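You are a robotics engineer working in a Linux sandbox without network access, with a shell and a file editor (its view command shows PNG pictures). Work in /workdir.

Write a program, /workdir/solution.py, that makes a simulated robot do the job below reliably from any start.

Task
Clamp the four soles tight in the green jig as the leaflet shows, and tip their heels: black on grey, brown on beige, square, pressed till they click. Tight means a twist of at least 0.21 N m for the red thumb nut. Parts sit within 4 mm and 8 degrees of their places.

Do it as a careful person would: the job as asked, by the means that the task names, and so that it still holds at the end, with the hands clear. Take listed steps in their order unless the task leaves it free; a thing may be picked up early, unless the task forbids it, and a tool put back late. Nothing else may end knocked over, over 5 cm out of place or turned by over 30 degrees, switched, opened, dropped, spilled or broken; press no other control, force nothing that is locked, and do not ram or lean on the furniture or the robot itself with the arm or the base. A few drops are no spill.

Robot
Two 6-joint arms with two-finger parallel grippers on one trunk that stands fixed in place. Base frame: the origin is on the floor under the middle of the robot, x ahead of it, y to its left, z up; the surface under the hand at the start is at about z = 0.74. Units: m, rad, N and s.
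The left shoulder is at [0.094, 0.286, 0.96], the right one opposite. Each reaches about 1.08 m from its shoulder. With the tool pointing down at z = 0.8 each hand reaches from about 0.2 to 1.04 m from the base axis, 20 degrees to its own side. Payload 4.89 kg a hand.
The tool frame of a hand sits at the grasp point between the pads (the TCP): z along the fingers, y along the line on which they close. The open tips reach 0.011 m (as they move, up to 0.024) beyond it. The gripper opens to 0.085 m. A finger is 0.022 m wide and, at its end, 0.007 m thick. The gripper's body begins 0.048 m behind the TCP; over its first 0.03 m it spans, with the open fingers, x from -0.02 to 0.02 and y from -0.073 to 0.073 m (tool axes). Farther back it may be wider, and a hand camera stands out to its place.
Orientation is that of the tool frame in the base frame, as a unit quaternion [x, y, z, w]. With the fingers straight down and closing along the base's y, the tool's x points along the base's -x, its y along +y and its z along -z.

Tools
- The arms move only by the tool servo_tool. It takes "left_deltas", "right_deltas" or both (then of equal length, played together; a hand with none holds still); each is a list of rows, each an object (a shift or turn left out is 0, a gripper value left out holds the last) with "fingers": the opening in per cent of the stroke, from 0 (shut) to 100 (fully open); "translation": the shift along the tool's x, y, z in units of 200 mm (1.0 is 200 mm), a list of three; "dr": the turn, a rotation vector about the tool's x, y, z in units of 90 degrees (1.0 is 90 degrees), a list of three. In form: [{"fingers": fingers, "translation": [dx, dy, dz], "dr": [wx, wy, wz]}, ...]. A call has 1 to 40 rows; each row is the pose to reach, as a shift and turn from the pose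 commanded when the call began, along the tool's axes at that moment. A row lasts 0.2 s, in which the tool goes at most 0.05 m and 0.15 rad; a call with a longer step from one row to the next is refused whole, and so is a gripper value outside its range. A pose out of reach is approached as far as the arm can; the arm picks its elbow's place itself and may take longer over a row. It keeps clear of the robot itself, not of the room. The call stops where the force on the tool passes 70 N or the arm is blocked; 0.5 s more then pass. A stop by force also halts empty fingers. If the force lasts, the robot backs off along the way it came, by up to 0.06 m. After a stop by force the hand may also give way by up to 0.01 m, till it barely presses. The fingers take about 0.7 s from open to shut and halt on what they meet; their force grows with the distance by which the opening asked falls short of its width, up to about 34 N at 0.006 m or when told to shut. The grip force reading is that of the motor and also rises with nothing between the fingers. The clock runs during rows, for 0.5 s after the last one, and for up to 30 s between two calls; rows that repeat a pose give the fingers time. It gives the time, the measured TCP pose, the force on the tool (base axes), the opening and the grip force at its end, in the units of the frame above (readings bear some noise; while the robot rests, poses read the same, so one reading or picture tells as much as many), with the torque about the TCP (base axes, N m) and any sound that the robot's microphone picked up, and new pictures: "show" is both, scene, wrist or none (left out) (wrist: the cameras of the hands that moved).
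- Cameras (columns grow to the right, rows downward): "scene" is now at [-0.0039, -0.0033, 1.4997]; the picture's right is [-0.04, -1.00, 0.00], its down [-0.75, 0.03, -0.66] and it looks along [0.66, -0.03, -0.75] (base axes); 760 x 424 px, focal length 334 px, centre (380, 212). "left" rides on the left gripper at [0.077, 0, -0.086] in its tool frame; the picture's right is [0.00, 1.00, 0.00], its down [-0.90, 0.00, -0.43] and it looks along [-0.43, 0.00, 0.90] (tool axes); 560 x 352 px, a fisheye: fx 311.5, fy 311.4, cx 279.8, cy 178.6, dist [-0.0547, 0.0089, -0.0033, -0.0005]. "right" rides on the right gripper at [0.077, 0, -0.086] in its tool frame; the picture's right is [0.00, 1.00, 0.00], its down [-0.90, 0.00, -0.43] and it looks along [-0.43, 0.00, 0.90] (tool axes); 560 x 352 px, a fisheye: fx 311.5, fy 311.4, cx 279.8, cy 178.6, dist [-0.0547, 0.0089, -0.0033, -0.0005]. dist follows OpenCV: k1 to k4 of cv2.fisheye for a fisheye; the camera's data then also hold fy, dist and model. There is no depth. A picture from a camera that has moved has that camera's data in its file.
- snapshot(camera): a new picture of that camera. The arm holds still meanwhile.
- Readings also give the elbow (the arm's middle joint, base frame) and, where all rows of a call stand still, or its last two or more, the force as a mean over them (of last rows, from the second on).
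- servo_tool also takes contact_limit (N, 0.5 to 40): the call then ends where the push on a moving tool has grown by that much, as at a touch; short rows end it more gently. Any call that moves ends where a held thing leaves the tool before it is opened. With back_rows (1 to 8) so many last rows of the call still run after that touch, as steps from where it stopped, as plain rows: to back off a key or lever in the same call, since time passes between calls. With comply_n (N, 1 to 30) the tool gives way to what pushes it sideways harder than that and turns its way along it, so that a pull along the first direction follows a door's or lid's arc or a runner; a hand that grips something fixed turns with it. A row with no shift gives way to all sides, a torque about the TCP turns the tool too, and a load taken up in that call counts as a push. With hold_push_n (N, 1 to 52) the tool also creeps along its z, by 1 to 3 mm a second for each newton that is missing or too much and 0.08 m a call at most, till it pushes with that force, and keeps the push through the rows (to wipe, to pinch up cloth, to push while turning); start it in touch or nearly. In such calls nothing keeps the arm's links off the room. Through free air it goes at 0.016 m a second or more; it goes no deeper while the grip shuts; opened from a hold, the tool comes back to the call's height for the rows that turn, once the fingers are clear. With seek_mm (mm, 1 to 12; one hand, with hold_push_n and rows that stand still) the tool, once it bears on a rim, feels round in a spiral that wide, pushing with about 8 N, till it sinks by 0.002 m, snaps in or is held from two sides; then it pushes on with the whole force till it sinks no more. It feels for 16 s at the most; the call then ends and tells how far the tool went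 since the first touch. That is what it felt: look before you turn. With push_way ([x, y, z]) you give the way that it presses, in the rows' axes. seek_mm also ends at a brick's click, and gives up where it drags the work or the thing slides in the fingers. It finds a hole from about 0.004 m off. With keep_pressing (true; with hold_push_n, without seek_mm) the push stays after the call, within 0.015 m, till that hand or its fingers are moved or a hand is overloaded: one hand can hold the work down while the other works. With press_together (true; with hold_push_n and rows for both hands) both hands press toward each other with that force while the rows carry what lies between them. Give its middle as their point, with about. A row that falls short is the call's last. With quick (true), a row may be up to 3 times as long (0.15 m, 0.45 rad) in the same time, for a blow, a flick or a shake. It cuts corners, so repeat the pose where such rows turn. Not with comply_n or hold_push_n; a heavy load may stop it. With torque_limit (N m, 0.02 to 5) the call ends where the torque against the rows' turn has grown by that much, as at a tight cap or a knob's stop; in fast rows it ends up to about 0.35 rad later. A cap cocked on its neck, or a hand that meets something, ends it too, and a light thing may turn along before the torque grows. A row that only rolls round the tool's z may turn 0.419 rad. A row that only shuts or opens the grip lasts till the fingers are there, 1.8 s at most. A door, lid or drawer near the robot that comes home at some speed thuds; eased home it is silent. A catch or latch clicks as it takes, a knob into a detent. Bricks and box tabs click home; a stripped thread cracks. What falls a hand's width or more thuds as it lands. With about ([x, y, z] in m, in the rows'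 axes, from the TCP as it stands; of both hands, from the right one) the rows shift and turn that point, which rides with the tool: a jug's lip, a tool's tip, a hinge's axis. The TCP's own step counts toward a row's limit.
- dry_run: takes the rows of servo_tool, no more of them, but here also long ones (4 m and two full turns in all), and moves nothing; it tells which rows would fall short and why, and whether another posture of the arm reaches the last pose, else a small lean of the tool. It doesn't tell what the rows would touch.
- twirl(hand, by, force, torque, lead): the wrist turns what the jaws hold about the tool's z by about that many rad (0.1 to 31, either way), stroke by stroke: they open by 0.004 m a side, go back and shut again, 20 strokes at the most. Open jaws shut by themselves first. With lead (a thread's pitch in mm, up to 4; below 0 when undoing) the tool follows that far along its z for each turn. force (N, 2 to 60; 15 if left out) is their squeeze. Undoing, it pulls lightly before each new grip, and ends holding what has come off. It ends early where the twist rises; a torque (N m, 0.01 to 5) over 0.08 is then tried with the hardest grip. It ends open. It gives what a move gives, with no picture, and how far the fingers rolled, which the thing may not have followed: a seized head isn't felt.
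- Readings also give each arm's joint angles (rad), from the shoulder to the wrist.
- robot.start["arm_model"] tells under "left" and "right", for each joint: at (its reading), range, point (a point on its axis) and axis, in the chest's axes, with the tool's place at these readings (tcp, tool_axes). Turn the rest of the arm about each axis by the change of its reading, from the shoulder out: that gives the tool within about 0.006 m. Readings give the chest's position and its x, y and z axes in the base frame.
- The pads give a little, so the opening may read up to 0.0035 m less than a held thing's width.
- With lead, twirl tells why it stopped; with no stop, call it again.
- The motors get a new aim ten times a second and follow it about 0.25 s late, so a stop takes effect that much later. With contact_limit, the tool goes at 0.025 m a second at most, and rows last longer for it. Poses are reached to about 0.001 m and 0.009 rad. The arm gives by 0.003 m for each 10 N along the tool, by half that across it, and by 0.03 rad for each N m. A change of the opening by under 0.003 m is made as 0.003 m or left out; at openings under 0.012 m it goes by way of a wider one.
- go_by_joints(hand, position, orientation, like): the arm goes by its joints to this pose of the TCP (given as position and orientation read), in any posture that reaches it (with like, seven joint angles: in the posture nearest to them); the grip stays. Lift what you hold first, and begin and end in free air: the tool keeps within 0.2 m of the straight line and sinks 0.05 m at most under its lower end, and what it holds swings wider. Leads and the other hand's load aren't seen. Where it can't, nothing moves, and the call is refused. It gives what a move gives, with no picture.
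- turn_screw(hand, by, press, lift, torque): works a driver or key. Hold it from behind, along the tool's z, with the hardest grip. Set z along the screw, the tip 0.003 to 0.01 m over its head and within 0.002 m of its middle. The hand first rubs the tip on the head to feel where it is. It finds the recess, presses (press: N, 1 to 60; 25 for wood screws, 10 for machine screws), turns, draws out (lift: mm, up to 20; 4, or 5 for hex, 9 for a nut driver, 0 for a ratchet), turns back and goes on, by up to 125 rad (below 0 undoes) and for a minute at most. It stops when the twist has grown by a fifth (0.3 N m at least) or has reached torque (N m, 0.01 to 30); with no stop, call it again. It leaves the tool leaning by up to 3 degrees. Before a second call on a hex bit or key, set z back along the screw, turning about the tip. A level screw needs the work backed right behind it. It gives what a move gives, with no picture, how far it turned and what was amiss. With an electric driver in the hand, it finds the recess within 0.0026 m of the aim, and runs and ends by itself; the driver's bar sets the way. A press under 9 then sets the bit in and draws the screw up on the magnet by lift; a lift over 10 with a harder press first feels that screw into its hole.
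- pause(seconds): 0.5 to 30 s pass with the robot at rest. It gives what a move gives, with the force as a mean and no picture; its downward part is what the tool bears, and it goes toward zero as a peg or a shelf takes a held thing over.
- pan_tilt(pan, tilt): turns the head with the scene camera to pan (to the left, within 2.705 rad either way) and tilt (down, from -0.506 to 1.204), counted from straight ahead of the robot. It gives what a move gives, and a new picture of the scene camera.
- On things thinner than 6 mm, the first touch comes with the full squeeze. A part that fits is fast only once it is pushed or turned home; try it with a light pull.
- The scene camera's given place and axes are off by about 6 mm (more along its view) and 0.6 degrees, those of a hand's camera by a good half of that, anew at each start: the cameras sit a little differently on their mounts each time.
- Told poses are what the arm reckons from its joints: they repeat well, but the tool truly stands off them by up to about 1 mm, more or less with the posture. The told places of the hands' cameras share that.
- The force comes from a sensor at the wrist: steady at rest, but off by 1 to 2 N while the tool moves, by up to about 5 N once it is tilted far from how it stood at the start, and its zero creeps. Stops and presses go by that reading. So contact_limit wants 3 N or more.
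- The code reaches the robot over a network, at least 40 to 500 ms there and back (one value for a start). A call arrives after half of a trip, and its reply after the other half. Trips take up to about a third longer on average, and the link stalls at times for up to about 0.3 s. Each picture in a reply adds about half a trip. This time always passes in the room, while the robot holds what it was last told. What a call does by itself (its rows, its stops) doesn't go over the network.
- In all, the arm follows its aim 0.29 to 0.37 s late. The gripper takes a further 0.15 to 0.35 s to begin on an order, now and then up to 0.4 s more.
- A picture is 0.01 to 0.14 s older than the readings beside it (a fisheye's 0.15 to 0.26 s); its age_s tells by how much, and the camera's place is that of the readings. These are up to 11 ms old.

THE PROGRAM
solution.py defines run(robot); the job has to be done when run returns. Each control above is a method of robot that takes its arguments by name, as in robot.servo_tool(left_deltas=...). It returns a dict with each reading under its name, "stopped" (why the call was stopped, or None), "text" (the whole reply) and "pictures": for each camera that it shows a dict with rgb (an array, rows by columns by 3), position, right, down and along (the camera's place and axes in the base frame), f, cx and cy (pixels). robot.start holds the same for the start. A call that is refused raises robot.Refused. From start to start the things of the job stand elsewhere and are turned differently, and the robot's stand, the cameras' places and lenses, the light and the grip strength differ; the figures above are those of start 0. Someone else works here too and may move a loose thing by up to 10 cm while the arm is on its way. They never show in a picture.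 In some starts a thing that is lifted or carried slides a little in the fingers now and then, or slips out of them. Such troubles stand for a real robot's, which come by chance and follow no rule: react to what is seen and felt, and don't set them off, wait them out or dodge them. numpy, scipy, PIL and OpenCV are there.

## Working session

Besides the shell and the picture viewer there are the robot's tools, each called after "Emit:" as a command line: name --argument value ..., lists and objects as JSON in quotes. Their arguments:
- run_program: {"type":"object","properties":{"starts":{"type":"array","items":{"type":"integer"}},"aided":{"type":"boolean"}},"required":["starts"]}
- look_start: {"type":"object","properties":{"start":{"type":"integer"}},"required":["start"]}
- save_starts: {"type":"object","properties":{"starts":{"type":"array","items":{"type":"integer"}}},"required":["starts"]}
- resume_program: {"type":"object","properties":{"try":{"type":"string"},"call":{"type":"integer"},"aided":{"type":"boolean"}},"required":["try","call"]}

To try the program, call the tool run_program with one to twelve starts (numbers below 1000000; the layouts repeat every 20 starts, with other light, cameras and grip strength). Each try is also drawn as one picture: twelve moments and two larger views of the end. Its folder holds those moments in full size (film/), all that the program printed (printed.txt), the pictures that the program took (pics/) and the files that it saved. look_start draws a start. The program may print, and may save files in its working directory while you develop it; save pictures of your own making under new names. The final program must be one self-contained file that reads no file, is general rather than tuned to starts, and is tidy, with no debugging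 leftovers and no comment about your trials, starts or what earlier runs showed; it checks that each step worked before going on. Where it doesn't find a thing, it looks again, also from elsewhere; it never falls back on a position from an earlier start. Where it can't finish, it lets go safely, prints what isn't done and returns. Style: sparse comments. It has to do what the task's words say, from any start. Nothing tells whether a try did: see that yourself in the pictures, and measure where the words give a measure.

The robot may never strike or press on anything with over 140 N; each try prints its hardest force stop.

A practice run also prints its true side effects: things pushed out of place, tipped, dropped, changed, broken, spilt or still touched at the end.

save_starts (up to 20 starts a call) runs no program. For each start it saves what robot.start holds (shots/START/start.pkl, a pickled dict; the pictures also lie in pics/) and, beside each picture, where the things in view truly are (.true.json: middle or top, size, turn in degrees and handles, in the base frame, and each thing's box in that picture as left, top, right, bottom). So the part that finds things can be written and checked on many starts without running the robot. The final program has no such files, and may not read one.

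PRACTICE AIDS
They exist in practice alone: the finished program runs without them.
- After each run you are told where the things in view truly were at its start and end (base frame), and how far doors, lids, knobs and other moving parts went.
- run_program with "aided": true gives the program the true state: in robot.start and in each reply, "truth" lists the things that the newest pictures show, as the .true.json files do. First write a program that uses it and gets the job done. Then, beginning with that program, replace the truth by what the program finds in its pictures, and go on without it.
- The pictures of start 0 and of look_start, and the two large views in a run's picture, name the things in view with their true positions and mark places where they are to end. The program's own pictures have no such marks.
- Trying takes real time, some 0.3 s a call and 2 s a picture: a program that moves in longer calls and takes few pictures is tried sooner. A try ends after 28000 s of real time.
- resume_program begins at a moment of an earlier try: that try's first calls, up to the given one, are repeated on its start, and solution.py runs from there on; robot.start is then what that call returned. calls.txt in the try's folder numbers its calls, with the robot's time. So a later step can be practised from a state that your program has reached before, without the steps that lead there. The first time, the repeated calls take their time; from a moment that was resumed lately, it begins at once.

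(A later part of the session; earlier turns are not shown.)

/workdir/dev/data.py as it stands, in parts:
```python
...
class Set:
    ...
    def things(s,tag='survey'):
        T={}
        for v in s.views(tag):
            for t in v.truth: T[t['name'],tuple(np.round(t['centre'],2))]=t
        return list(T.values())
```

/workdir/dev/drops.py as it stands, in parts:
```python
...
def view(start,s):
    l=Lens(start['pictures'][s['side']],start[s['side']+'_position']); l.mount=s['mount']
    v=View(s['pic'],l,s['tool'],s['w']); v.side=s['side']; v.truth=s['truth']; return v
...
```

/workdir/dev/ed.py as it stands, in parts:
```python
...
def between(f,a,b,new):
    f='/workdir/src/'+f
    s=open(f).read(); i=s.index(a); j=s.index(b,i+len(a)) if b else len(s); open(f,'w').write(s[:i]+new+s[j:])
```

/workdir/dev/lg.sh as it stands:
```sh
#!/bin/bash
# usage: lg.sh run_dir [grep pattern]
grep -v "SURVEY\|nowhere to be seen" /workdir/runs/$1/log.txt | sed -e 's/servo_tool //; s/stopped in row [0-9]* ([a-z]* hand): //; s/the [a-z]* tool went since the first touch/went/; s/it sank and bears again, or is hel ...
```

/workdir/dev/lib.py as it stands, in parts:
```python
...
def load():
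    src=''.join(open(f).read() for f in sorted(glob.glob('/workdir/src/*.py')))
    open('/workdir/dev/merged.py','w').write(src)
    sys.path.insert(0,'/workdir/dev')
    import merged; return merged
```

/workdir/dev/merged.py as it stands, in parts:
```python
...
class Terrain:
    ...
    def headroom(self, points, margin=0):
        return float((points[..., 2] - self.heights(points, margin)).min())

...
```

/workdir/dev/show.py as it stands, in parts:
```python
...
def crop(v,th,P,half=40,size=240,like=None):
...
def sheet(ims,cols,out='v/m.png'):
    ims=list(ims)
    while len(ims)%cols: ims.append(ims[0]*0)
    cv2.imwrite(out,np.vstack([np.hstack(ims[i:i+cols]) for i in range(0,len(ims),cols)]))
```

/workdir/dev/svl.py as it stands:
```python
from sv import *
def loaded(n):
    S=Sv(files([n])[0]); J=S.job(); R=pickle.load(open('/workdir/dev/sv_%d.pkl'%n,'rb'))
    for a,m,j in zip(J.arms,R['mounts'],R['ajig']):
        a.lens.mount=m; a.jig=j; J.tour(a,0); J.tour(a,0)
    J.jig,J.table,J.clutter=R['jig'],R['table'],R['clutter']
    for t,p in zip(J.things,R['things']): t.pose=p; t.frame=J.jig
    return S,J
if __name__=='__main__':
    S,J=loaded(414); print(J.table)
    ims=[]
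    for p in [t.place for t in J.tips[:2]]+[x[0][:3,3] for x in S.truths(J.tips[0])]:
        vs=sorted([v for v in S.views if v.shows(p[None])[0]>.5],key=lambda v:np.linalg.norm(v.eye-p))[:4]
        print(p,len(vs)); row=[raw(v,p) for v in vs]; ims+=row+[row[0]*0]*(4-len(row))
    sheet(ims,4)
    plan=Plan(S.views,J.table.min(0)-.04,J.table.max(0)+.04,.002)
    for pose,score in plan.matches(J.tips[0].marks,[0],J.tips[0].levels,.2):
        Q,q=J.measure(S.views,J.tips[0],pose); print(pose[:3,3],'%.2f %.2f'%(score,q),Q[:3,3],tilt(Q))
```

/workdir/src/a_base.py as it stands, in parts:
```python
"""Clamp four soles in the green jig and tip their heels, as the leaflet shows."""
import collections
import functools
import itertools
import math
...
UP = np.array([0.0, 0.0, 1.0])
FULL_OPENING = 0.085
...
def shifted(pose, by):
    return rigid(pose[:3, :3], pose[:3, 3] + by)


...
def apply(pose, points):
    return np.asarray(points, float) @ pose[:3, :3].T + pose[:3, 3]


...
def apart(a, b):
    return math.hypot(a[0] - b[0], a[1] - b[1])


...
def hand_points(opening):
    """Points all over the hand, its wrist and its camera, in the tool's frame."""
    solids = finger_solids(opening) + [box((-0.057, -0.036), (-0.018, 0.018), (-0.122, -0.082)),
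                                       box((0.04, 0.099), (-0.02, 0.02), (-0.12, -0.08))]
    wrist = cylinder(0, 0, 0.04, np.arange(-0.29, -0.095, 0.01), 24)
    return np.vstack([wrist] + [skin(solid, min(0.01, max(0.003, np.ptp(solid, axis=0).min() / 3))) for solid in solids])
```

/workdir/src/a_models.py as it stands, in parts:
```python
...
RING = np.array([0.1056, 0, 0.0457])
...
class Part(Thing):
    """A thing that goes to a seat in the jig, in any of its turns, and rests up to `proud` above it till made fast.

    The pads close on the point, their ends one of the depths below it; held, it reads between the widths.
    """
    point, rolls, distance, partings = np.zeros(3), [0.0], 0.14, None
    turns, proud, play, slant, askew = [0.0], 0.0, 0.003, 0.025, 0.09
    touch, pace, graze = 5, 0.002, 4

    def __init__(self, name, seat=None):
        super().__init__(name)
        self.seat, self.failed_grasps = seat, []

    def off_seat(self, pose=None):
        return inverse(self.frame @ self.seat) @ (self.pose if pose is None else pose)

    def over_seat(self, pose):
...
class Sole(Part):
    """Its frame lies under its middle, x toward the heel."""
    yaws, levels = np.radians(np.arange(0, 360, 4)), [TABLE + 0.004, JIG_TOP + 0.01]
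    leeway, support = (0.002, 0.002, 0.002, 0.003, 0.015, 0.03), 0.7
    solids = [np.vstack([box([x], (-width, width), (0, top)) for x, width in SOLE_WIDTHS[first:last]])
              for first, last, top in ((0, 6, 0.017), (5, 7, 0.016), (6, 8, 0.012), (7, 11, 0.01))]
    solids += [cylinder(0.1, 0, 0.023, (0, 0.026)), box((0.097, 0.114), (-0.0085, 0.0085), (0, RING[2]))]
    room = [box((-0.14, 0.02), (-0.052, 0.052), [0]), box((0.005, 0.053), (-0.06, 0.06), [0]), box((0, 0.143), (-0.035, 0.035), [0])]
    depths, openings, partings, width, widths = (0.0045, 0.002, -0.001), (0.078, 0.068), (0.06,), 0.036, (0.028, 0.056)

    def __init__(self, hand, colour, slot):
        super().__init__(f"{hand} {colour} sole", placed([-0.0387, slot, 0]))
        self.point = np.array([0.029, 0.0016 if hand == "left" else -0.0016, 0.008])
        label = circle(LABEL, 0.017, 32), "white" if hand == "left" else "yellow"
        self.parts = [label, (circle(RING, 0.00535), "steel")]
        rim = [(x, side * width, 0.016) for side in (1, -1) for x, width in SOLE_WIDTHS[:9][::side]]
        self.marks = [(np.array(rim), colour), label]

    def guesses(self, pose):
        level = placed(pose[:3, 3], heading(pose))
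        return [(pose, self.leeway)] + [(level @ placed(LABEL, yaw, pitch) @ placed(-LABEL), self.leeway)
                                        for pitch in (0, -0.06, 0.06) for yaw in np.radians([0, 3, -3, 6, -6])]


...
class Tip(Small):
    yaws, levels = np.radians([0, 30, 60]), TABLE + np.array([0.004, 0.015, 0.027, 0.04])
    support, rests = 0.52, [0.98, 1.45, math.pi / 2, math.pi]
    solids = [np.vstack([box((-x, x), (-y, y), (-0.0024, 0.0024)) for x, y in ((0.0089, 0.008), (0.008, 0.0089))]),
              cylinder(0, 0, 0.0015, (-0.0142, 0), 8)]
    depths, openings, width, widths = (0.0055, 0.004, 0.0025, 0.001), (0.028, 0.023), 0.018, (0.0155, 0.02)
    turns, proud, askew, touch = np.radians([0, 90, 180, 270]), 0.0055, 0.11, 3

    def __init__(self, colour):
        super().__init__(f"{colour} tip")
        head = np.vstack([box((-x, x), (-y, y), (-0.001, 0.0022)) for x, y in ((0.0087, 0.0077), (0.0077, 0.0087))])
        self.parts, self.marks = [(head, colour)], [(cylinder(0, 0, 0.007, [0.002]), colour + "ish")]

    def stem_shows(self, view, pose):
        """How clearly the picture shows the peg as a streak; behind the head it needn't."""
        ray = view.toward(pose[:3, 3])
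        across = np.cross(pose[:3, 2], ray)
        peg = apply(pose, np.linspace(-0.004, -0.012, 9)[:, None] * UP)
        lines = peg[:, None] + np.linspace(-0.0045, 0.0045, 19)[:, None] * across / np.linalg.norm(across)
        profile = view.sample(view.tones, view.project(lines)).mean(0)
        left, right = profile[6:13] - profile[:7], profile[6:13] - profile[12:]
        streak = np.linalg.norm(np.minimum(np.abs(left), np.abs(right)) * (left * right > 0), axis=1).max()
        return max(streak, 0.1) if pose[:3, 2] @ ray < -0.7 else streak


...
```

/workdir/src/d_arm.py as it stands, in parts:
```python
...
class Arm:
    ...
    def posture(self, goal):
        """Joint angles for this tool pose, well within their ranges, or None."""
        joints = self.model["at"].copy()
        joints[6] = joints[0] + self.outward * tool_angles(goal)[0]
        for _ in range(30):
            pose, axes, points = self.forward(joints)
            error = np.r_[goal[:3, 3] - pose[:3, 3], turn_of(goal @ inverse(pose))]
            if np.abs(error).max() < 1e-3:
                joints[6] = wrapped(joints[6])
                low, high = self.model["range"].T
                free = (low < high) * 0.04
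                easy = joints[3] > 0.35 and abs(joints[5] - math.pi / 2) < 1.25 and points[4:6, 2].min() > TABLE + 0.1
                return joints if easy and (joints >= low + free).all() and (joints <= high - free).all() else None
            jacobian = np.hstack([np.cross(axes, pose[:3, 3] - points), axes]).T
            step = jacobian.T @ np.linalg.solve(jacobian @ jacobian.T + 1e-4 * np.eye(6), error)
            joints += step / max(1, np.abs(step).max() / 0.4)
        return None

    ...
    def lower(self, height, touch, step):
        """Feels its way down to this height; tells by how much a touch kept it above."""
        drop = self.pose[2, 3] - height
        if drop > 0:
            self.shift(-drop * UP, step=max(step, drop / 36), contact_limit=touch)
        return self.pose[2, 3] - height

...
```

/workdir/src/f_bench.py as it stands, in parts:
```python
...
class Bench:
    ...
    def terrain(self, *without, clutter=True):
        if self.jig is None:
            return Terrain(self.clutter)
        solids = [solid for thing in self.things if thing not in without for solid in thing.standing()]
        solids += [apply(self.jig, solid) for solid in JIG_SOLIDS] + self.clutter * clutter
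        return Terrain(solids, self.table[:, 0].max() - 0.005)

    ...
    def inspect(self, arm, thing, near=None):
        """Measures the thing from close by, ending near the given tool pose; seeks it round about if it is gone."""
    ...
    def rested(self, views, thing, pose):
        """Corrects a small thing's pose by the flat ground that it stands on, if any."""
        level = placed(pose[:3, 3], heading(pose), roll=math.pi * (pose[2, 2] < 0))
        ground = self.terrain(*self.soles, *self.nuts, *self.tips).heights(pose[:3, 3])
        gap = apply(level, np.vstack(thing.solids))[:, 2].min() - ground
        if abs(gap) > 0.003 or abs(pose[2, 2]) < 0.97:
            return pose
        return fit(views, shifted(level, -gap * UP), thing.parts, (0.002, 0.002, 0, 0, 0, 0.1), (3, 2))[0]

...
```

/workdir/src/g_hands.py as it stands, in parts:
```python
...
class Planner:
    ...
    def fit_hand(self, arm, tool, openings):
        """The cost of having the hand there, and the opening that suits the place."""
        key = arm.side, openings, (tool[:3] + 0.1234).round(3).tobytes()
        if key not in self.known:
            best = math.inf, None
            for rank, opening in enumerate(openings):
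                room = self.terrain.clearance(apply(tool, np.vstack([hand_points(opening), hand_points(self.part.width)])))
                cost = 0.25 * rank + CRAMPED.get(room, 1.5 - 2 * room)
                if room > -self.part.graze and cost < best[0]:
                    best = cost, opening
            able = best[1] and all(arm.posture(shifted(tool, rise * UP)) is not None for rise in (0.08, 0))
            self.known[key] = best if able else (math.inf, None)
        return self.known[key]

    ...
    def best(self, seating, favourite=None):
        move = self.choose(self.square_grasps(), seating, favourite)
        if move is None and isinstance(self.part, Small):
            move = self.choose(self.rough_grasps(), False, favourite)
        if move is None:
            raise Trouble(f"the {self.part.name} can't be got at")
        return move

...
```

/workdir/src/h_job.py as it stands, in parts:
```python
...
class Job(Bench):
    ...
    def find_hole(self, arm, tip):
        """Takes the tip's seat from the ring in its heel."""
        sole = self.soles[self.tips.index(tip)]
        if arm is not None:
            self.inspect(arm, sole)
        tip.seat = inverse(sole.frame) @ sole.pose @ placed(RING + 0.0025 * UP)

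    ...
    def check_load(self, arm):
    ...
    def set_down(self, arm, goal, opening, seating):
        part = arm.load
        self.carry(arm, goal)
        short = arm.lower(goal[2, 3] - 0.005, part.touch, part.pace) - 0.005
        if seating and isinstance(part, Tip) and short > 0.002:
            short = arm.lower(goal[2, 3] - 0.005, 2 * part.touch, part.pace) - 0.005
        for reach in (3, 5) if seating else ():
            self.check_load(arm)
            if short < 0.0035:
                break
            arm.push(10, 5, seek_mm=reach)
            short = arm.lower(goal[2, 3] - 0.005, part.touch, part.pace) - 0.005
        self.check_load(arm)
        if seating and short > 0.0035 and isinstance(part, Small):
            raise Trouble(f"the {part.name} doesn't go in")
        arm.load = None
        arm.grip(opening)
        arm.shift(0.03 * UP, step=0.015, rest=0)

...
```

```bash
cd /workdir && python3 - <<'EOF'
import sys; sys.path.insert(0,'/workdir/dev'); from ed import *
sub('a_models.py','(0.0045, 0.002, -0.001), (0.078, 0.068)','(0.0045, 0.002), (0.078, 0.068)')
sub('f_bench.py','if abs(gap) > 0.003 or','if abs(gap) > 0.0055 or')
sub('d_arm.py','''        """Joint angles for this tool pose, well within their ranges, or None."""
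''','''        """Joint angles for this tool pose, well within their ranges and clear of the trunk, or None."""
        if apply(goal, -0.29 * UP)[0] < 0.2:
            return None
''')
between('g_hands.py','            able = best[1] and','        return self.known[key]','''            rise = max(0.08, 0.02 - self.terrain.headroom(apply(tool, hand_points(FULL_OPENING)), 9))
            able = best[1] and all(arm.posture(shifted(tool, step * UP)) is not None for step in (rise, 0))
            self.known[key] = (best[0] + 3 * (rise - 0.08), best[1]) if able else (math.inf, None)
''')
sub('h_job.py','''        if arm is not None:
            self.inspect(arm, sole)
''','''        if arm is not None and apart(tip.place, apply(sole.pose, RING)) > 0.02:
            with contextlib.suppress(Trouble):
                self.inspect(arm, sole)
''')
sub('a_base.py','import collections\n','import collections\nimport contextlib\n')
sub('h_job.py','''        if seating and isinstance(part, Tip) and short > 0.002:
            short = arm.lower(goal[2, 3] - 0.005, 2 * part.touch, part.pace) - 0.005
        for reach in (3, 5) if seating else ():
            self.check_load(arm)
            if short < 0.0035:
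                break
''','''        if seating and isinstance(part, Tip) and short > part.shy:
            short = arm.lower(goal[2, 3] - 0.005, 2 * part.touch, part.pace) - 0.005
        for reach in (3, 5) if seating else ():
            self.check_load(arm)
            if short < part.shy:
                break
''')
sub('a_models.py','    touch, pace, graze = 5, 0.002, 4\n','    touch, pace, graze, shy = 5, 0.002, 4, 0.0035\n')
sub('a_models.py','turns, proud, askew, touch = np.radians([0, 90, 180, 270]), 0.0055, 0.11, 3','turns, proud, askew, touch, shy = np.radians([0, 90, 180, 270]), 0.0055, 0.11, 3, 0.002')
EOF
echo "_CHANCE = dict(Sole=.6, Bar=.8, Nut=0, Tip=0)" > dev/exp_ch.py
cat > dev/exp_stop.py <<'EOF'

_steps = Job.steps
def _short(self):
    for s in _steps(self):
        if s[1][0] == self.tighten or s[1][0] == self.put and isinstance(s[1][1], Nut): return
        yield s
Job.steps = _short
EOF
dev/build.sh exp_debug.py exp_ch.py exp_slip.py exp_stop.py
```

```text
(no output)
```

Emit:
run_program --starts '[421,423,426,430]'

```text
start 421: the program ran to its end; ended at 805 s after 275 calls; force stops 1, the hardest at 70 N; side effects: none; picture: runs/029_start421/film.png
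truly, at the start (base frame, m): left grey sandal sole middle [0.624, 0.363, 0.763], turned 179.0 degrees; right grey sandal sole middle [0.611, -0.161, 0.763], turned 179.0 degrees; left beige sandal sole middle [0.585, 0.5, 0.763], turned 163.0 degrees; right beige sandal sole middle [0.581, -0.276, 0.763], turned 175.0 degrees; clamp bar middle [0.809, 0.079, 0.747], turned -91.0 degrees; red thumb nut middle [0.879, 0.485, 0.749], turned -140.0 degrees; red thumb nut middle [0.888, 0.388, 0.749], turned -25.0 degrees; black peg tip middle [0.694, 0.002, 0.76], turned -5.0 degrees; black peg tip middle [0.612, -0.066, 0.76], turned 38.0 degrees; brown peg tip middle [0.771, 0.065, 0.748], turned -88.0 degrees; brown peg tip middle [0.747, -0.343, 0.748], turned 85.0 degrees; guide pillar middle [0.765, 0.625, 0.792], turned -90.0 degrees; water coupling middle [0.645, 0.625, 0.772], turned 90.0 degrees; copper sprue bush middle [0.7, 0.625, 0.762], turned -90.0 degrees; tip holder middle [0.805, -0.215, 0.753], turned -90.0 degrees; drilled holder middle [0.705, 0.625, 0.753], turned -90.0 degrees
truly, at the end (base frame, m): left grey sandal sole middle [0.618, 0.244, 0.775], turned 180.0 degrees; right grey sandal sole middle [0.619, 0.145, 0.775], turned -180.0 degrees; left beige sandal sole middle [0.618, 0.054, 0.775], turned -180.0 degrees; right beige sandal sole middle [0.618, -0.044, 0.775], turned -180.0 degrees; clamp bar middle [0.658, 0.101, 0.773], turned -90.0 degrees; red thumb nut middle [0.879, 0.485, 0.749], turned -140.0 degrees; red thumb nut middle [0.888, 0.388, 0.749], turned -25.0 degrees; black peg tip middle [0.358, 0.0, 0.748], turned 0.0 degrees; black peg tip middle [0.358, -0.1, 0.748], turned 0.0 degrees; brown peg tip middle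 [0.307, 0.15, 0.749], turned -90.0 degrees; brown peg tip middle [0.747, -0.343, 0.748], turned 85.0 degrees; seat core middle [0.55, 0.625, 0.748], turned -90.0 degrees; cavity block middle [0.55, 0.702, 0.766], turned -90.0 degrees; water coupling middle [0.645, 0.625, 0.772], turned 90.0 degrees; brass thumb nut middle [0.53, 0.79, 0.749], turned 90.0 degrees; cavity block middle [0.65, 0.702, 0.766], turned 90.0 degrees
Trying to put the right grey sole in its place: the right grey sole slipped out.
Trying to put the left beige sole in its place: the left beige sole slipped out.
Trying to put the right beige sole in its place: the right beige sole slipped out.
Trying to put the right beige sole in its place: the right beige sole wasn't caught.
Trying to put the clamp bar in its place: the clamp bar slipped out.
The soles are clamped and the heels are tipped.

start 423: the program ran to its end; ended at 829 s after 243 calls; force stops 0; side effects: none; picture: runs/029_start423/film.png
truly, at the start (base frame, m): left grey sandal sole middle [0.631, 0.213, 0.763], turned -180.0 degrees; right grey sandal sole middle [0.641, -0.312, 0.763], turned 180.0 degrees; left beige sandal sole middle [0.639, 0.343, 0.763], turned 172.0 degrees; right beige sandal sole middle [0.569, -0.444, 0.763], turned 175.0 degrees; clamp bar middle [0.791, -0.04, 0.747], turned -89.0 degrees; red thumb nut middle [0.952, 0.238, 0.749], turned 81.0 degrees; red thumb nut middle [0.829, 0.229, 0.749], turned 104.0 degrees; black peg tip middle [0.602, -0.157, 0.76], turned 102.0 degrees; black peg tip middle [0.869, -0.347, 0.748], turned 81.0 degrees; brown peg tip middle [0.772, -0.398, 0.748], turned 6.0 degrees; brown peg tip middle [0.887, -0.459, 0.748], turned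 27.0 degrees; guide pillar middle [0.765, 0.475, 0.792], turned -90.0 degrees; water coupling middle [0.645, 0.475, 0.772], turned 90.0 degrees; copper sprue bush middle [0.7, 0.475, 0.762], turned -90.0 degrees; drilled holder middle [0.705, 0.475, 0.753], turned -90.0 degrees; seat core middle [0.55, 0.475, 0.748], turned -90.0 degrees
truly, at the end (base frame, m): left grey sandal sole middle [0.619, 0.095, 0.775], turned 180.0 degrees; right grey sandal sole middle [0.618, -0.004, 0.775], turned -180.0 degrees; left beige sandal sole middle [0.619, -0.095, 0.775], turned 180.0 degrees; right beige sandal sole middle [0.619, -0.194, 0.775], turned 179.0 degrees; clamp bar middle [0.791, -0.04, 0.747], turned -89.0 degrees; red thumb nut middle [0.952, 0.238, 0.749], turned 81.0 degrees; red thumb nut middle [0.829, 0.229, 0.749], turned 104.0 degrees; black peg tip middle [0.357, 0.0, 0.748], turned 90.0 degrees; black peg tip middle [0.869, -0.347, 0.748], turned 81.0 degrees; brown peg tip middle [0.772, -0.398, 0.748], turned 6.0 degrees; brown peg tip middle [0.887, -0.459, 0.748], turned 27.0 degrees; cavity block middle [0.55, 0.552, 0.766], turned -90.0 degrees; brass thumb nut middle [0.53, 0.64, 0.749], turned 90.0 degrees; core pin middle [0.53, 0.715, 0.758], turned -90.0 degrees; seat core middle [0.55, 0.475, 0.748], turned -90.0 degrees; cavity block middle [0.65, 0.552, 0.766], turned 90.0 degrees
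Trying to put the left grey sole in its place: the left grey sole slipped out.
Trying to put the right grey sole in its place: the right grey sole slipped out.
Trying to put the left beige sole in its place: the left beige sole slipped out.
Trying to put the right beige sole in its place: the right beige sole is gone.
Trying to put the right beige sole in its place: the right beige sole can't be got at.
Trying to put the right beige sole in its place: the right beige sole can't be got at.
Trying to put the right beige sole in its place: the right beige sole can't be got at.
Trying to put the right beige sole in its place: the right beige sole can't be got at.
Trying to put the right beige sole in its place: the right beige sole can't be got at.
Trying to put the right beige sole in its place: the right beige sole can't be got at.
Trying to put the right beige sole in its place: the right beige sole can't be got at.
Trying to put the right beige sole in its place: the right beige sole can't be got at.
Trying to put the right beige sole in its place: the right beige sole can't be got at.
Trying to put the right beige sole in its place: the right beige sole can't be got at.
Not done: put the right beige sole in its place; move the right beige sole aside; put the clamp bar in its place.

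start 426: the program ran to its end; ended at 978 s after 279 calls; force stops 0; side effects: none; picture: runs/029_start426/film.png
truly, at the start (base frame, m): left grey sandal sole middle [0.571, 0.26, 0.763], turned -179.0 degrees; right grey sandal sole middle [0.668, -0.263, 0.763], turned 179.0 degrees; left beige sandal sole middle [0.665, 0.368, 0.763], turned 179.0 degrees; right beige sandal sole middle [0.666, -0.372, 0.763], turned 179.0 degrees; clamp bar middle [0.85, 0.0, 0.747], turned -90.0 degrees; red thumb nut middle [0.651, 0.457, 0.749], turned 31.0 degrees; red thumb nut middle [0.883, 0.402, 0.749], turned 120.0 degrees; black peg tip middle [0.713, -0.073, 0.76], turned 75.0 degrees; black peg tip middle [0.854, -0.2, 0.748], turned 110.0 degrees; brown peg tip middle [0.776, 0.143, 0.76], turned 66.0 degrees; brown peg tip middle [0.634, -0.445, 0.748], turned -79.0 degrees; seat core middle [0.6, 0.525, 0.748], turned -90.0 degrees; water coupling middle [0.695, 0.525, 0.772], turned 90.0 degrees; cavity block middle [0.6, 0.602, 0.766], turned -90.0 degrees; copper sprue bush middle [0.75, 0.525, 0.762], turned -90.0 degrees; drilled holder middle [0.755, 0.525, 0.753], turned -90.0 degrees
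truly, at the end (base frame, m): 
Trying to move the brown tip aside: the brown tip slipped out.
Trying to put the right grey sole in its place: the right grey sole slipped out.
Trying to put the left beige sole in its place: the left beige sole slipped out.
Trying to put the right beige sole in its place: the right beige sole slipped out.
Trying to put the clamp bar in its place: the clamp bar slipped out.
Trying to put the left grey sole in its place: the left grey sole is gone.
Trying to put the left grey sole in its place: the left grey sole can't be got at.
The soles are clamped and the heels are tipped.

start 430: the program ran to its end; ended at 607 s after 187 calls; force stops 0; side effects: none; picture: runs/029_start430/film.png
truly, at the start (base frame, m): left grey sandal sole middle [0.618, 0.213, 0.763], turned -178.0 degrees; right grey sandal sole middle [0.636, -0.336, 0.763], turned 178.0 degrees; left beige sandal sole middle [0.618, 0.319, 0.763], turned 179.0 degrees; right beige sandal sole middle [0.556, -0.462, 0.763], turned 170.0 degrees; clamp bar middle [0.806, -0.046, 0.747], turned -89.0 degrees; red thumb nut middle [0.65, 0.41, 0.749], turned 24.0 degrees; red thumb nut middle [0.834, 0.276, 0.749], turned -54.0 degrees; black peg tip middle [0.772, -0.215, 0.748], turned 52.0 degrees; black peg tip middle [0.875, -0.389, 0.748], turned 127.0 degrees; brown peg tip middle [0.856, -0.461, 0.748], turned -115.0 degrees; brown peg tip middle [0.814, -0.183, 0.762], turned -178.0 degrees; guide pillar middle [0.765, 0.475, 0.792], turned -90.0 degrees; water coupling middle [0.645, 0.475, 0.772], turned 90.0 degrees; copper sprue bush middle [0.7, 0.475, 0.762], turned -90.0 degrees; drilled holder middle [0.705, 0.475, 0.753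], turned -90.0 degrees; cavity block middle [0.65, 0.552, 0.766], turned 90.0 degrees
truly, at the end (base frame, m): left grey sandal sole middle [0.619, 0.094, 0.775], turned 180.0 degrees; right grey sandal sole middle [0.618, -0.004, 0.775], turned 180.0 degrees; left beige sandal sole middle [0.619, -0.096, 0.775], turned 180.0 degrees; right beige sandal sole middle [0.619, -0.194, 0.775], turned 180.0 degrees; clamp bar middle [0.657, -0.051, 0.773], turned -90.0 degrees; red thumb nut middle [0.65, 0.41, 0.749], turned 24.0 degrees; red thumb nut middle [0.834, 0.276, 0.749], turned -54.0 degrees; black peg tip middle [0.357, 0.0, 0.749], turned 91.0 degrees; black peg tip middle [0.875, -0.389, 0.748], turned 127.0 degrees; brown peg tip middle [0.856, -0.461, 0.748], turned -115.0 degrees; brown peg tip middle [0.357, -0.1, 0.748], turned 180.0 degrees; cavity block middle [0.55, 0.552, 0.766], turned -90.0 degrees; brass thumb nut middle [0.53, 0.64, 0.749], turned 90.0 degrees; core pin middle [0.53, 0.715, 0.758], turned -90.0 degrees; seat core middle [0.55, 0.475, 0.748], turned -90.0 degrees; cavity block middle [0.65, 0.552, 0.766], turned 90.0 degrees
Trying to put the left beige sole in its place: the left beige sole slipped out.
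Trying to put the left beige sole in its place: the fingers met something above the left beige sole.
Trying to put the clamp bar in its place: the clamp bar slipped out.
The soles are clamped and the heels are tipped.
```

```bash
cd /workdir && F="hover off\|held w\|twirl"; dev/lg.sh 029_start421 | grep -B8 -A5 "70\.\|force on the tool passed\|N)" | grep -v "$F" | cut -c1-200 | head -30; echo 423; dev/lg.sh 029_start423 | grep -v "$F" | grep -B12 -A12 "is gone" | cut -c1-175;  echo 426; dev/lg.sh 029_start426 | grep -v "$F" | grep -B8 -A14 "is gone" | cut -c1-175
```

```text
[198 564s] PUT right grey sole [0.6191 0.1466 0.7513] cpu 73
[201 580s] saw right grey sole q0.99 [0.6193 0.1467 0.7515] yaw 0 tilt 0.4 moved 0.3 seat [0.4 -0.5 -0.5] 0.2 
[201 580s] PUT left beige sole [0.6183 0.0525 0.7516] cpu 73
[203 586s] saw left beige sole q0.93 [0.6181 0.0524 0.7516] yaw 0 tilt 0.6 moved 0.1 seat [-0.8 0.2 -0.4] 0.1 
[203 586s] PUT right beige sole [0.613 -0.1048 0.7483] cpu 74
[206 600s] saw right beige sole q0.64 [0.6131 -0.105 0.7474] yaw -8 tilt 0.2 moved 0.9 
[208 606s] saw right beige sole q0.77 [0.613 -0.1046 0.7486] yaw -8 tilt 1.6 moved 0.4 
[208 606s] take right [0.6416 -0.1104 0.7769] [-0.14 -0. 0.01] 0.078 -> [0.6465 -0.0439 0.7811] [0. 0.03 0.] 0.06 True
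[214 618s] {} right [0.6433 -0.1096 0.7908] F [-0.1, -2.0, 5.1] w 0.01 stops so far: 1, the hardest at 70 N|the force on the tool passed its limit at 70 N (the readings are from after the st
[215 620s] {} right [0.6424 -0.1093 0.7914] F [0.5, -0.3, 0.3] w 0.0 stops so far: 1, the hardest at 70 N|the held thing left the tool
[216 621s] {} right [0.6424 -0.1092 0.7915] F [0.6, -0.1, 0.5] w 0.0 stops so far: 1, the hardest at 70 N
[216 621s] shut on 0.0 [0.6424 -0.1092 0.7915]
[217 622s] {} right [0.6424 -0.1092 0.7916] F [0.5, -0.4, 0.4] w 0.078 stops so far: 1, the hardest at 70 N
[217 622s] !! Trying to put the right beige sole in its place: the right beige sole wasn't caught.
423
[136 458s] PUT right grey sole [0.6185 -0.0026 0.7522] cpu 70
[138 464s] saw right grey sole q0.87 [0.6184 -0.0027 0.7521] yaw 0 tilt 0.2 moved 0.2 seat [0. -0.3 0.1] 0.3 
[138 464s] PUT left beige sole [0.4981 -0.0948 0.7512] cpu 71
[141 481s] saw left beige sole q0.98 [0.4982 -0.0944 0.7511] yaw -0 tilt 1.1 moved 0.4 
[141 481s] take right [0.5264 -0.093 0.7797] [-0.01 0.15 0.] 0.078 -> [0.6472 -0.0957 0.78] [0. 0.13 -0.] 0.06 True
[152 504s] {'cl': 5} right [0.6468 -0.0953 0.7825] F [0.6, 0.4, -0.1] w 0.035 touch
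[157 515s] saw left beige sole q0.98 [0.6187 -0.0962 0.7515] yaw -0 tilt 0.3 moved 1.7 seat [0.3 1.1 -0.5] -0.1 
[157 515s] PUT right beige sole [0.5691 -0.4426 0.7397] cpu 73
[159 523s] saw right beige sole q0.97 [0.5693 -0.4425 0.7397] yaw -5 tilt 0.3 moved 0.3 
[159 523s] take right [0.598 -0.4468 0.7665] [-0.09 0. -0.] 0.078 -> [0.6475 -0.1939 0.7786] [0. -0. 0.] 0.06 True
[165 537s] INJECT right beige sole [0.6156 -0.2099 0.7841]
[169 544s] SEEK right beige sole [0.6187 -0.1924 0.7974]
[173 558s] !! Trying to put the right beige sole in its place: the right beige sole is gone.
[193 646s] PUT left grey sole [0.6188 0.0938 0.7521] cpu 87
[196 666s] saw left grey sole q0.99 [0.6188 0.0936 0.7516] yaw 0 tilt 0.5 moved 0.6 seat [0.5 1. -0.4] 0.0 
[196 666s] PUT right grey sole [0.6184 -0.0027 0.7521] cpu 88
[198 673s] saw right grey sole q0.93 [0.6184 -0.0027 0.7522] yaw 0 tilt 0.5 moved 0.1 seat [0. -0.3 0.2] 0.5 
[198 673s] PUT left beige sole [0.6187 -0.0962 0.7515] cpu 88
[201 687s] saw left beige sole q0.98 [0.6189 -0.0962 0.7516] yaw -0 tilt 0.3 moved 0.2 seat [0.5 1.1 -0.4] -0.1 
[201 687s] PUT right beige sole [0.6117 -0.204 0.7584] cpu 89
[203 694s] saw right beige sole q0.85 [0.6121 -0.2044 0.7574] yaw 7 tilt 0.6 moved 1.2 seat [-6.4 -12.1 5.4] 7.1 
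[203 694s] take right [0.641 -0.2021 0.7841] [0.12 0. -0.01] 0.078 -> [0.6474 -0.1939 0.7786] [0. -0. -0.] 0.06 True
[213 714s] {'cl': 5} right [0.6466 -0.194 0.7862] F [-0.5, 0.7, 0.3] w 0.0353 touch
[214 726s] {'push': 10, 'seek_mm': 3} right [0.6499 -0.2006 0.7855] F [3.1, -4.1, 7.1] w 0.0346 went: [0.0032, -0.0066, -0.0007]
[215 728s] {'cl': 5} right [0.6498 -0.2 0.7857] F [3.9, -0.2, -0.5] w 0.0338 touch
426
[205 672s] saw left grey sole q0.64 [0.6706 0.1417 0.7583] yaw -2 tilt 5.7 moved 6.9 seat [1.9 -1.4 6.3] -1.7 
[205 672s] SEEK left grey sole [0.6695 0.1437 0.7518]
[208 687s] found [0.5763 0.0778 0.749] tilt 1
[210 699s] saw left grey sole q0.46 [0.57 0.082 0.746] yaw -115 tilt 4.5 moved 8.1 
[210 699s] SEEK left grey sole [0.5763 0.0778 0.749]
[213 713s] found [0.6708 0.1502 0.7589] tilt 7
[215 725s] saw left grey sole q0.63 [0.67 0.1531 0.7618] yaw 7 tilt 8.2 moved 4.1 seat [1.4 10. 9.8] 7.2 
[215 725s] SEEK left grey sole [0.6708 0.1502 0.7589]
[218 739s] !! Trying to put the left grey sole in its place: the left grey sole is gone.
[237 826s] PUT_ASIDE clamp bar [0.7816 0.0003 0.805] cpu 110
[240 854s] saw clamp bar q0.67 [0.7818 0.0012 0.8034] yaw 90 tilt 0.2 moved 1.8 
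[240 854s] take left [0.7818 0.0012 0.8226] [1.57 -0. -0.] 0.036 -> [0.4575 0.05 0.7661] [1.57 -0. 0.] 0.036 False
[248 874s] {'cl': 5} left [0.4576 0.0502 0.7644] F [0.5, 0.1, -2.3] w 0.024 touch
[250 878s] PUT left grey sole [0.6701 0.1372 0.7588] cpu 111
[253 887s] saw left grey sole q0.98 [0.6696 0.1437 0.7518] yaw -0 tilt 0.7 moved 9.5 seat [0.9 0.6 -0.2] -0.4 
[253 887s] !! Trying to put the left grey sole in its place: the left grey sole can't be got at.
[253 887s] PUT right grey sole [0.6691 0.0478 0.7517] cpu 113
[255 894s] saw right grey sole q0.99 [0.6691 0.0477 0.7513] yaw 1 tilt 0.6 moved 0.4 seat [0.4 -0.4 -0.7] 0.5 
[255 894s] PUT left beige sole [0.6691 -0.0474 0.7517] cpu 113
[257 901s] saw left beige sole q0.96 [0.6687 -0.047 0.7517] yaw -0 tilt 0.6 moved 0.5 seat [0.1 -0.1 -0.3] -0.2 
[257 901s] PUT right beige sole [0.6696 -0.1429 0.7518] cpu 113
[260 916s] saw right beige sole q0.96 [0.6696 -0.1432 0.7517] yaw 1 tilt 0.3 moved 0.3 seat [0.7 -0.6 -0.3] 0.6 
[260 916s] PUT clamp bar [0.4575 0.0499 0.7453] cpu 114
```

```bash
cd /workdir && F="hover off\|held w\|twirl"; dev/lg.sh 029_start423 | grep -v "$F" | awk '/^.215 728/{f=1} f' | head -14 | cut -c1-175; echo; dev/lg.sh 029_start421 | grep -v "$F" | awk '/^.217 622/{f=1} f' | head -12 | cut -c1-175; echo; dev/lg.sh 029_start430 | grep -v "$F" | grep -B8 -A5 "met something"| cut -c1-175; echo;  dev/lg.sh 029_start426 | grep -v "$F" | grep -B4 -A5 "INJECT clamp\|SEEK brown"| cut -c1-175
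cat > dev/odd.py <<'EOF'
from svl import *
def odd(run):
    d=pickle.load(open('/workdir/runs/%s/odd.pkl'%run,'rb')); d['run']=run; return d
def sview(d,x):
    p=dict(x['pic']); p['rgb']=cv2.imread('/workdir/runs/%s/%s'%(d['run'],x['file'][0]))[:,:,::-1].copy(); return view(d['start'],dict(x,pic=p))
def state(d,s):
    b=Job(types.SimpleNamespace(start=d['start'])); b.jig,b.table,b.clutter=s['jig'],s['table'],s['clutter']
    for a in b.arms: a.jig=s['ajig']; a.sight=view(d['start'],dict(side=a.side,pic=d['start']['pictures'][a.side],tool=a.pose,w=.085,truth=None,mount=a.lens.mount))
    for t,p,se,f in zip(b.things,s['things'],s['seats'],s['frames']): t.pose,t.seat,t.frame=p,se,f
    return b,b.things[s['index']]
def show(specs,half=None):
    ims=[]
    for run,call in specs:
        d=odd(run); s=min(d['shots'],key=lambda s:abs(s['views'][-1]['call']-call)); b,th=state(d,s); h=half or (45 if isinstance(th,Small) else 220)
        for x in s['views']:
            v=sview(d,x); ims+=[crop(v,th,s['pose'],h,330)]
    sheet(ims,4)
if __name__=='__main__': show([(a.split(':')[0],int(a.split(':')[1])) for a in sys.argv[1:]])
EOF
python3 dev/odd.py 029_start421:208 029_start423:203 029_start423:219 029_start426:205
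```

```text
[215 728s] {'cl': 5} right [0.6498 -0.2 0.7857] F [3.9, -0.2, -0.5] w 0.0338 touch
[216 745s] {'push': 10, 'seek_mm': 5} right [0.6503 -0.193 0.7852] F [-8.0, -3.8, 10.1] w 0.0338 went: [0.0006, 0.0073, -0.0005]
[217 746s] {'cl': 5} right [0.6503 -0.1928 0.7852] F [-2.5, -1.7, 2.8] w 0.0338 touch
[222 758s] saw right beige sole q0.97 [0.6192 -0.1914 0.752] yaw -0 tilt 1.8 moved 7.0 seat [0.8 0.8 0.] -0.2 
[222 758s] PUT right beige sole [0.6192 -0.1914 0.752] cpu 90
[224 764s] saw right beige sole q0.92 [0.6192 -0.1913 0.752] yaw -0 tilt 1.8 moved 0.2 seat [0.8 1. -0.] -0.1 
[224 764s] !! Trying to put the right beige sole in its place: the right beige sole can't be got at.
[224 764s] PUT right beige sole [0.6192 -0.1913 0.752] cpu 91
[226 770s] saw right beige sole q0.93 [0.6192 -0.1913 0.752] yaw -0 tilt 1.7 moved 0.1 seat [0.8 1. 0.] -0.1 
[226 770s] !! Trying to put the right beige sole in its place: the right beige sole can't be got at.
[226 770s] PUT right beige sole [0.6192 -0.1913 0.752] cpu 92
[228 777s] saw right beige sole q0.91 [0.6191 -0.1913 0.7521] yaw -0 tilt 1.7 moved 0.1 seat [0.7 1. 0.1] -0.1 
[228 777s] !! Trying to put the right beige sole in its place: the right beige sole can't be got at.
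[228 777s] PUT right beige sole [0.6191 -0.1913 0.7521] cpu 93

[217 622s] {} right [0.6424 -0.1092 0.7916] F [0.5, -0.4, 0.4] w 0.078 stops so far: 1, the hardest at 70 N
[217 622s] !! Trying to put the right beige sole in its place: the right beige sole wasn't caught.
[217 622s] PUT right beige sole [0.613 -0.1046 0.7486] cpu 76
[218 624s] {} right [0.6418 -0.1095 0.813] F [0.5, 0.1, 0.3] w 0.078 stops so far: 1, the hardest at 70 N
[219 628s] {} right [0.6315 -0.1069 0.9192] F [1.0, -0.6, 0.3] w 0.0848 stops so far: 1, the hardest at 70 N
[220 631s] {} right [0.6314 -0.1069 0.9191] F [0.5, -0.4, 0.2] w 0.0848 stops so far: 1, the hardest at 70 N
[220 631s] saw right beige sole q0.50 [0.6059 -0.1079 0.7449] yaw -12 tilt 2.5 moved 8.6 
[221 634s] {} right [0.6314 -0.1069 0.9192] F [0.2, -0.2, -0.9] w 0.0848 stops so far: 1, the hardest at 70 N
[222 637s] {} right [0.6312 -0.1069 0.9191] F [0.8, -0.7, 0.2] w 0.0848 stops so far: 1, the hardest at 70 N
[222 637s] saw right beige sole q0.50 [0.6055 -0.1079 0.7452] yaw -12 tilt 2.3 moved 8.8 
[222 637s] SEEK right beige sole [0.613 -0.1046 0.7486]
[223 641s] {} right [0.5515 -0.0838 0.9098] F [0.4, 0.4, 0.4] w 0.0848 stops so far: 1, the hardest at 70 N

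[104 350s] PUT left grey sole [0.6184 0.093 0.7518] cpu 67
[106 359s] saw left grey sole q0.93 [0.6187 0.0929 0.7521] yaw -0 tilt 0.5 moved 0.5 seat [0.7 0.4 0.1] -0.2 
[106 359s] PUT right grey sole [0.6171 -0.0024 0.7519] cpu 68
[108 365s] saw right grey sole q0.86 [0.618 -0.0028 0.7516] yaw 0 tilt 0.1 moved 1.0 seat [-0.3 -0.3 -0.4] -0.1 
[108 365s] PUT left beige sole [0.4954 0.2213 0.7392] cpu 68
[110 375s] saw left beige sole q0.98 [0.4954 0.2214 0.7394] yaw -3 tilt 0.3 moved 0.2 
[110 375s] take left [0.5244 0.2214 0.7662] [-0.05 0. 0.] 0.078 -> [0.6475 -0.0959 0.7786] [0. -0.01 0.] 0.06 True
[115 385s] {'cl': 5} left [0.5236 0.2216 0.7707] F [-0.1, 1.0, 1.9] w 0.078 touch
[115 385s] !! Trying to put the left beige sole in its place: the fingers met something above the left beige sole.
[115 385s] PUT left beige sole [0.4954 0.2214 0.7394] cpu 70
[118 394s] saw left beige sole q0.02 [0.4955 0.2144 0.7436] yaw -8 tilt 3.4 moved 8.1 
[118 394s] SEEK left beige sole [0.4954 0.2214 0.7394]
[121 407s] found [0.5791 0.1979 0.739] tilt 0
[123 416s] saw left beige sole q0.99 [0.5787 0.1979 0.7392] yaw -3 tilt 0.4 moved 0.4 

[35 165s] PUT_ASIDE brown tip [0.7761 0.1433 0.7655] cpu 56
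[38 180s] saw brown tip q0.76 [0.7756 0.1437 0.7662] yaw 65 tilt 0.0 moved 0.9 
[38 180s] take left [0.7756 0.1437 0.7851] [-0.43 -0. -0.] 0.028 -> [0.4075 0.1 0.7731] [0. 0. 0.] 0.028 False
[46 199s] {} left [0.4081 0.0993 0.81] F [0.4, 0.4, 0.0] w 0.0 the held thing left the tool
[47 200s] SEEK brown tip [0.4081 0.0993 0.7904]
[51 215s] found [0.3294 0.1044 0.7424] tilt 180
[51 215s] !! Trying to move the brown tip aside: the brown tip slipped out.
[51 215s] PUT left grey sole [0.5713 0.2593 0.7399] cpu 61
[53 224s] saw left grey sole q0.99 [0.5713 0.2591 0.7398] yaw 1 tilt 0.4 moved 0.2 
[53 224s] take left [0.6002 0.2611 0.7666] [0.02 0. 0.] 0.078 -> [0.6978 0.1447 0.7786] [0. -0.01 -0.] 0.06 True
--
[182 596s] saw right beige sole q0.97 [0.6696 -0.1429 0.7518] yaw 1 tilt 0.1 moved 1.8 seat [0.7 -0.3 -0.2] 0.6 
[182 596s] PUT clamp bar [0.8501 0.0003 0.747] cpu 79
[185 612s] saw clamp bar q0.94 [0.8505 0.0007 0.7462] yaw 90 tilt 0.1 moved 1.0 
[185 612s] take left [0.8505 0.0007 0.7653] [1.57 0. -0.] 0.036 -> [0.7074 0.0006 0.7921] [1.57 0. 0.] 0.036 True
[193 632s] INJECT clamp bar [0.7844 0.0009 0.8178]
[197 639s] SEEK clamp bar [0.7643 0.0009 0.8331]
[201 655s] found [0.7816 0.0003 0.805] tilt 0
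[201 655s] !! Trying to put the clamp bar in its place: the clamp bar slipped out.
[201 655s] PUT left grey sole [0.6695 0.1437 0.7518] cpu 81
[203 664s] saw left grey sole q0.62 [0.6703 0.1456 0.7587] yaw 1 tilt 5.4 moved 7.2 seat [1.7 2.5 6.7] 1.2 Traceback (most recent call last):
  File "/workdir/dev/odd.py", line 18, in <module>
    if __name__=='__main__': show([(a.split(':')[0],int(a.split(':')[1])) for a in sys.argv[1:]])
                             ~~~~^^^^^^^^^^^^^^^^^^^^^^^^^^^^^^^^^^^^^^^^^^^^^^^^^^^^^^^^^^^^^^^^
  File "/workdir/dev/odd.py", line 16, in show
    v=sview(d,x); ims+=[crop(v,th,s['pose'],h,330)]
  File "/workdir/dev/odd.py", line 5, in sview
    p=dict(x['pic']); p['rgb']=cv2.imread('/workdir/runs/%s/%s'%(d['run'],x['file'][0]))[:,:,::-1].copy(); return view(d['start'],dict(x,pic=p))
                                                                          ~~~~~~~~~^^^
IndexError: list index out of range
```

View /workdir/v/m.png

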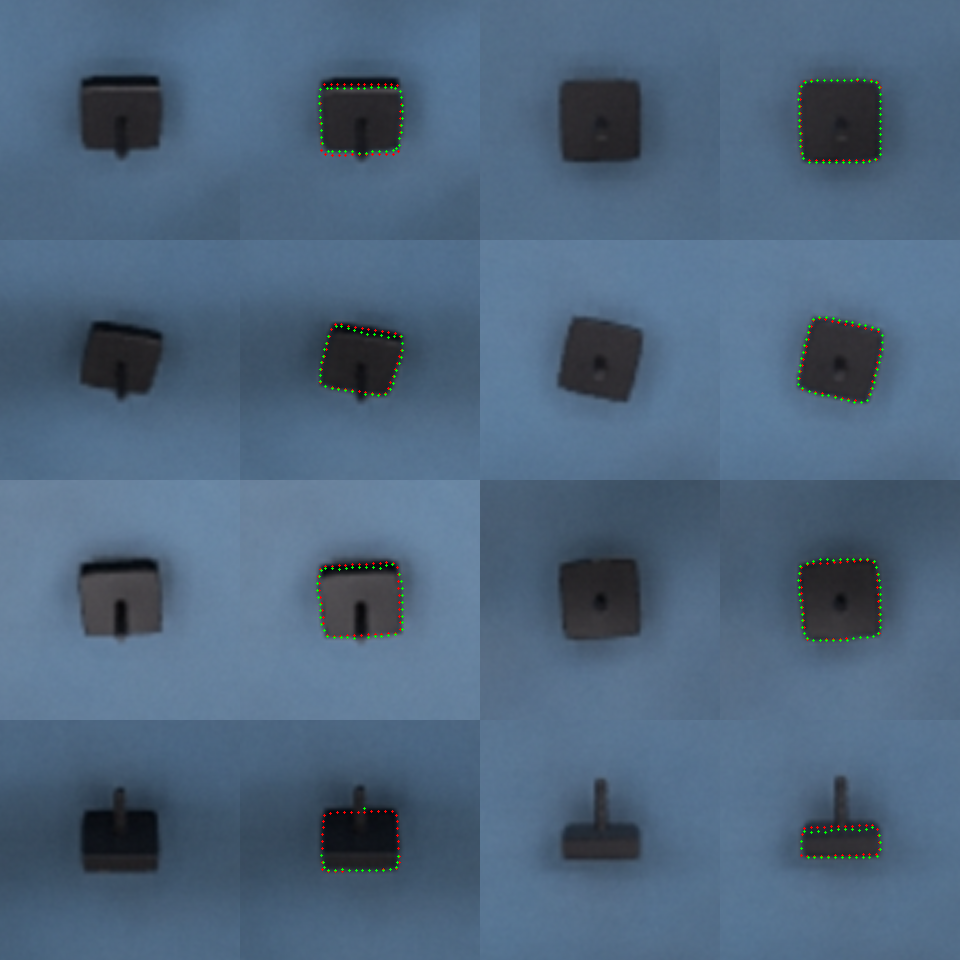

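```bash
cd /workdir && python3 - <<'EOF'
s=open('dev/odd.py').read()
s=s.replace("d['run']=run; return d","d['run']=run\n    d['pics']=[(f,json.load(open(f))) for f in sorted(glob.glob('/workdir/runs/%s/pics/*.json'%run)) if 'true' not in f]; return d")
s=s.replace("p['rgb']=cv2.imread('/workdir/runs/%s/%s'%(d['run'],x['file'][0]))","f=min(d['pics'],key=lambda j:sum(np.abs(np.array(j[1][k])-p[k]).sum() for k in('position','right','along'))+abs(j[1].get('age_s',0)-p.get('age_s',0)))[0]; p['rgb']=cv2.imread(f[:-4]+'png')")
open('dev/odd.py','w').write(s)
s=open('dev/exp_debug.py').read()
s=s.replace("file=__import__('re').findall(r'pics/\\d+_' + self.side + '.png', self.reply['text']), ","")
open('dev/exp_debug.py','w').write(s)
EOF
python3 dev/odd.py 029_start421:208 029_start423:203 029_start423:224 029_start426:205
```

```text
(no output)
```

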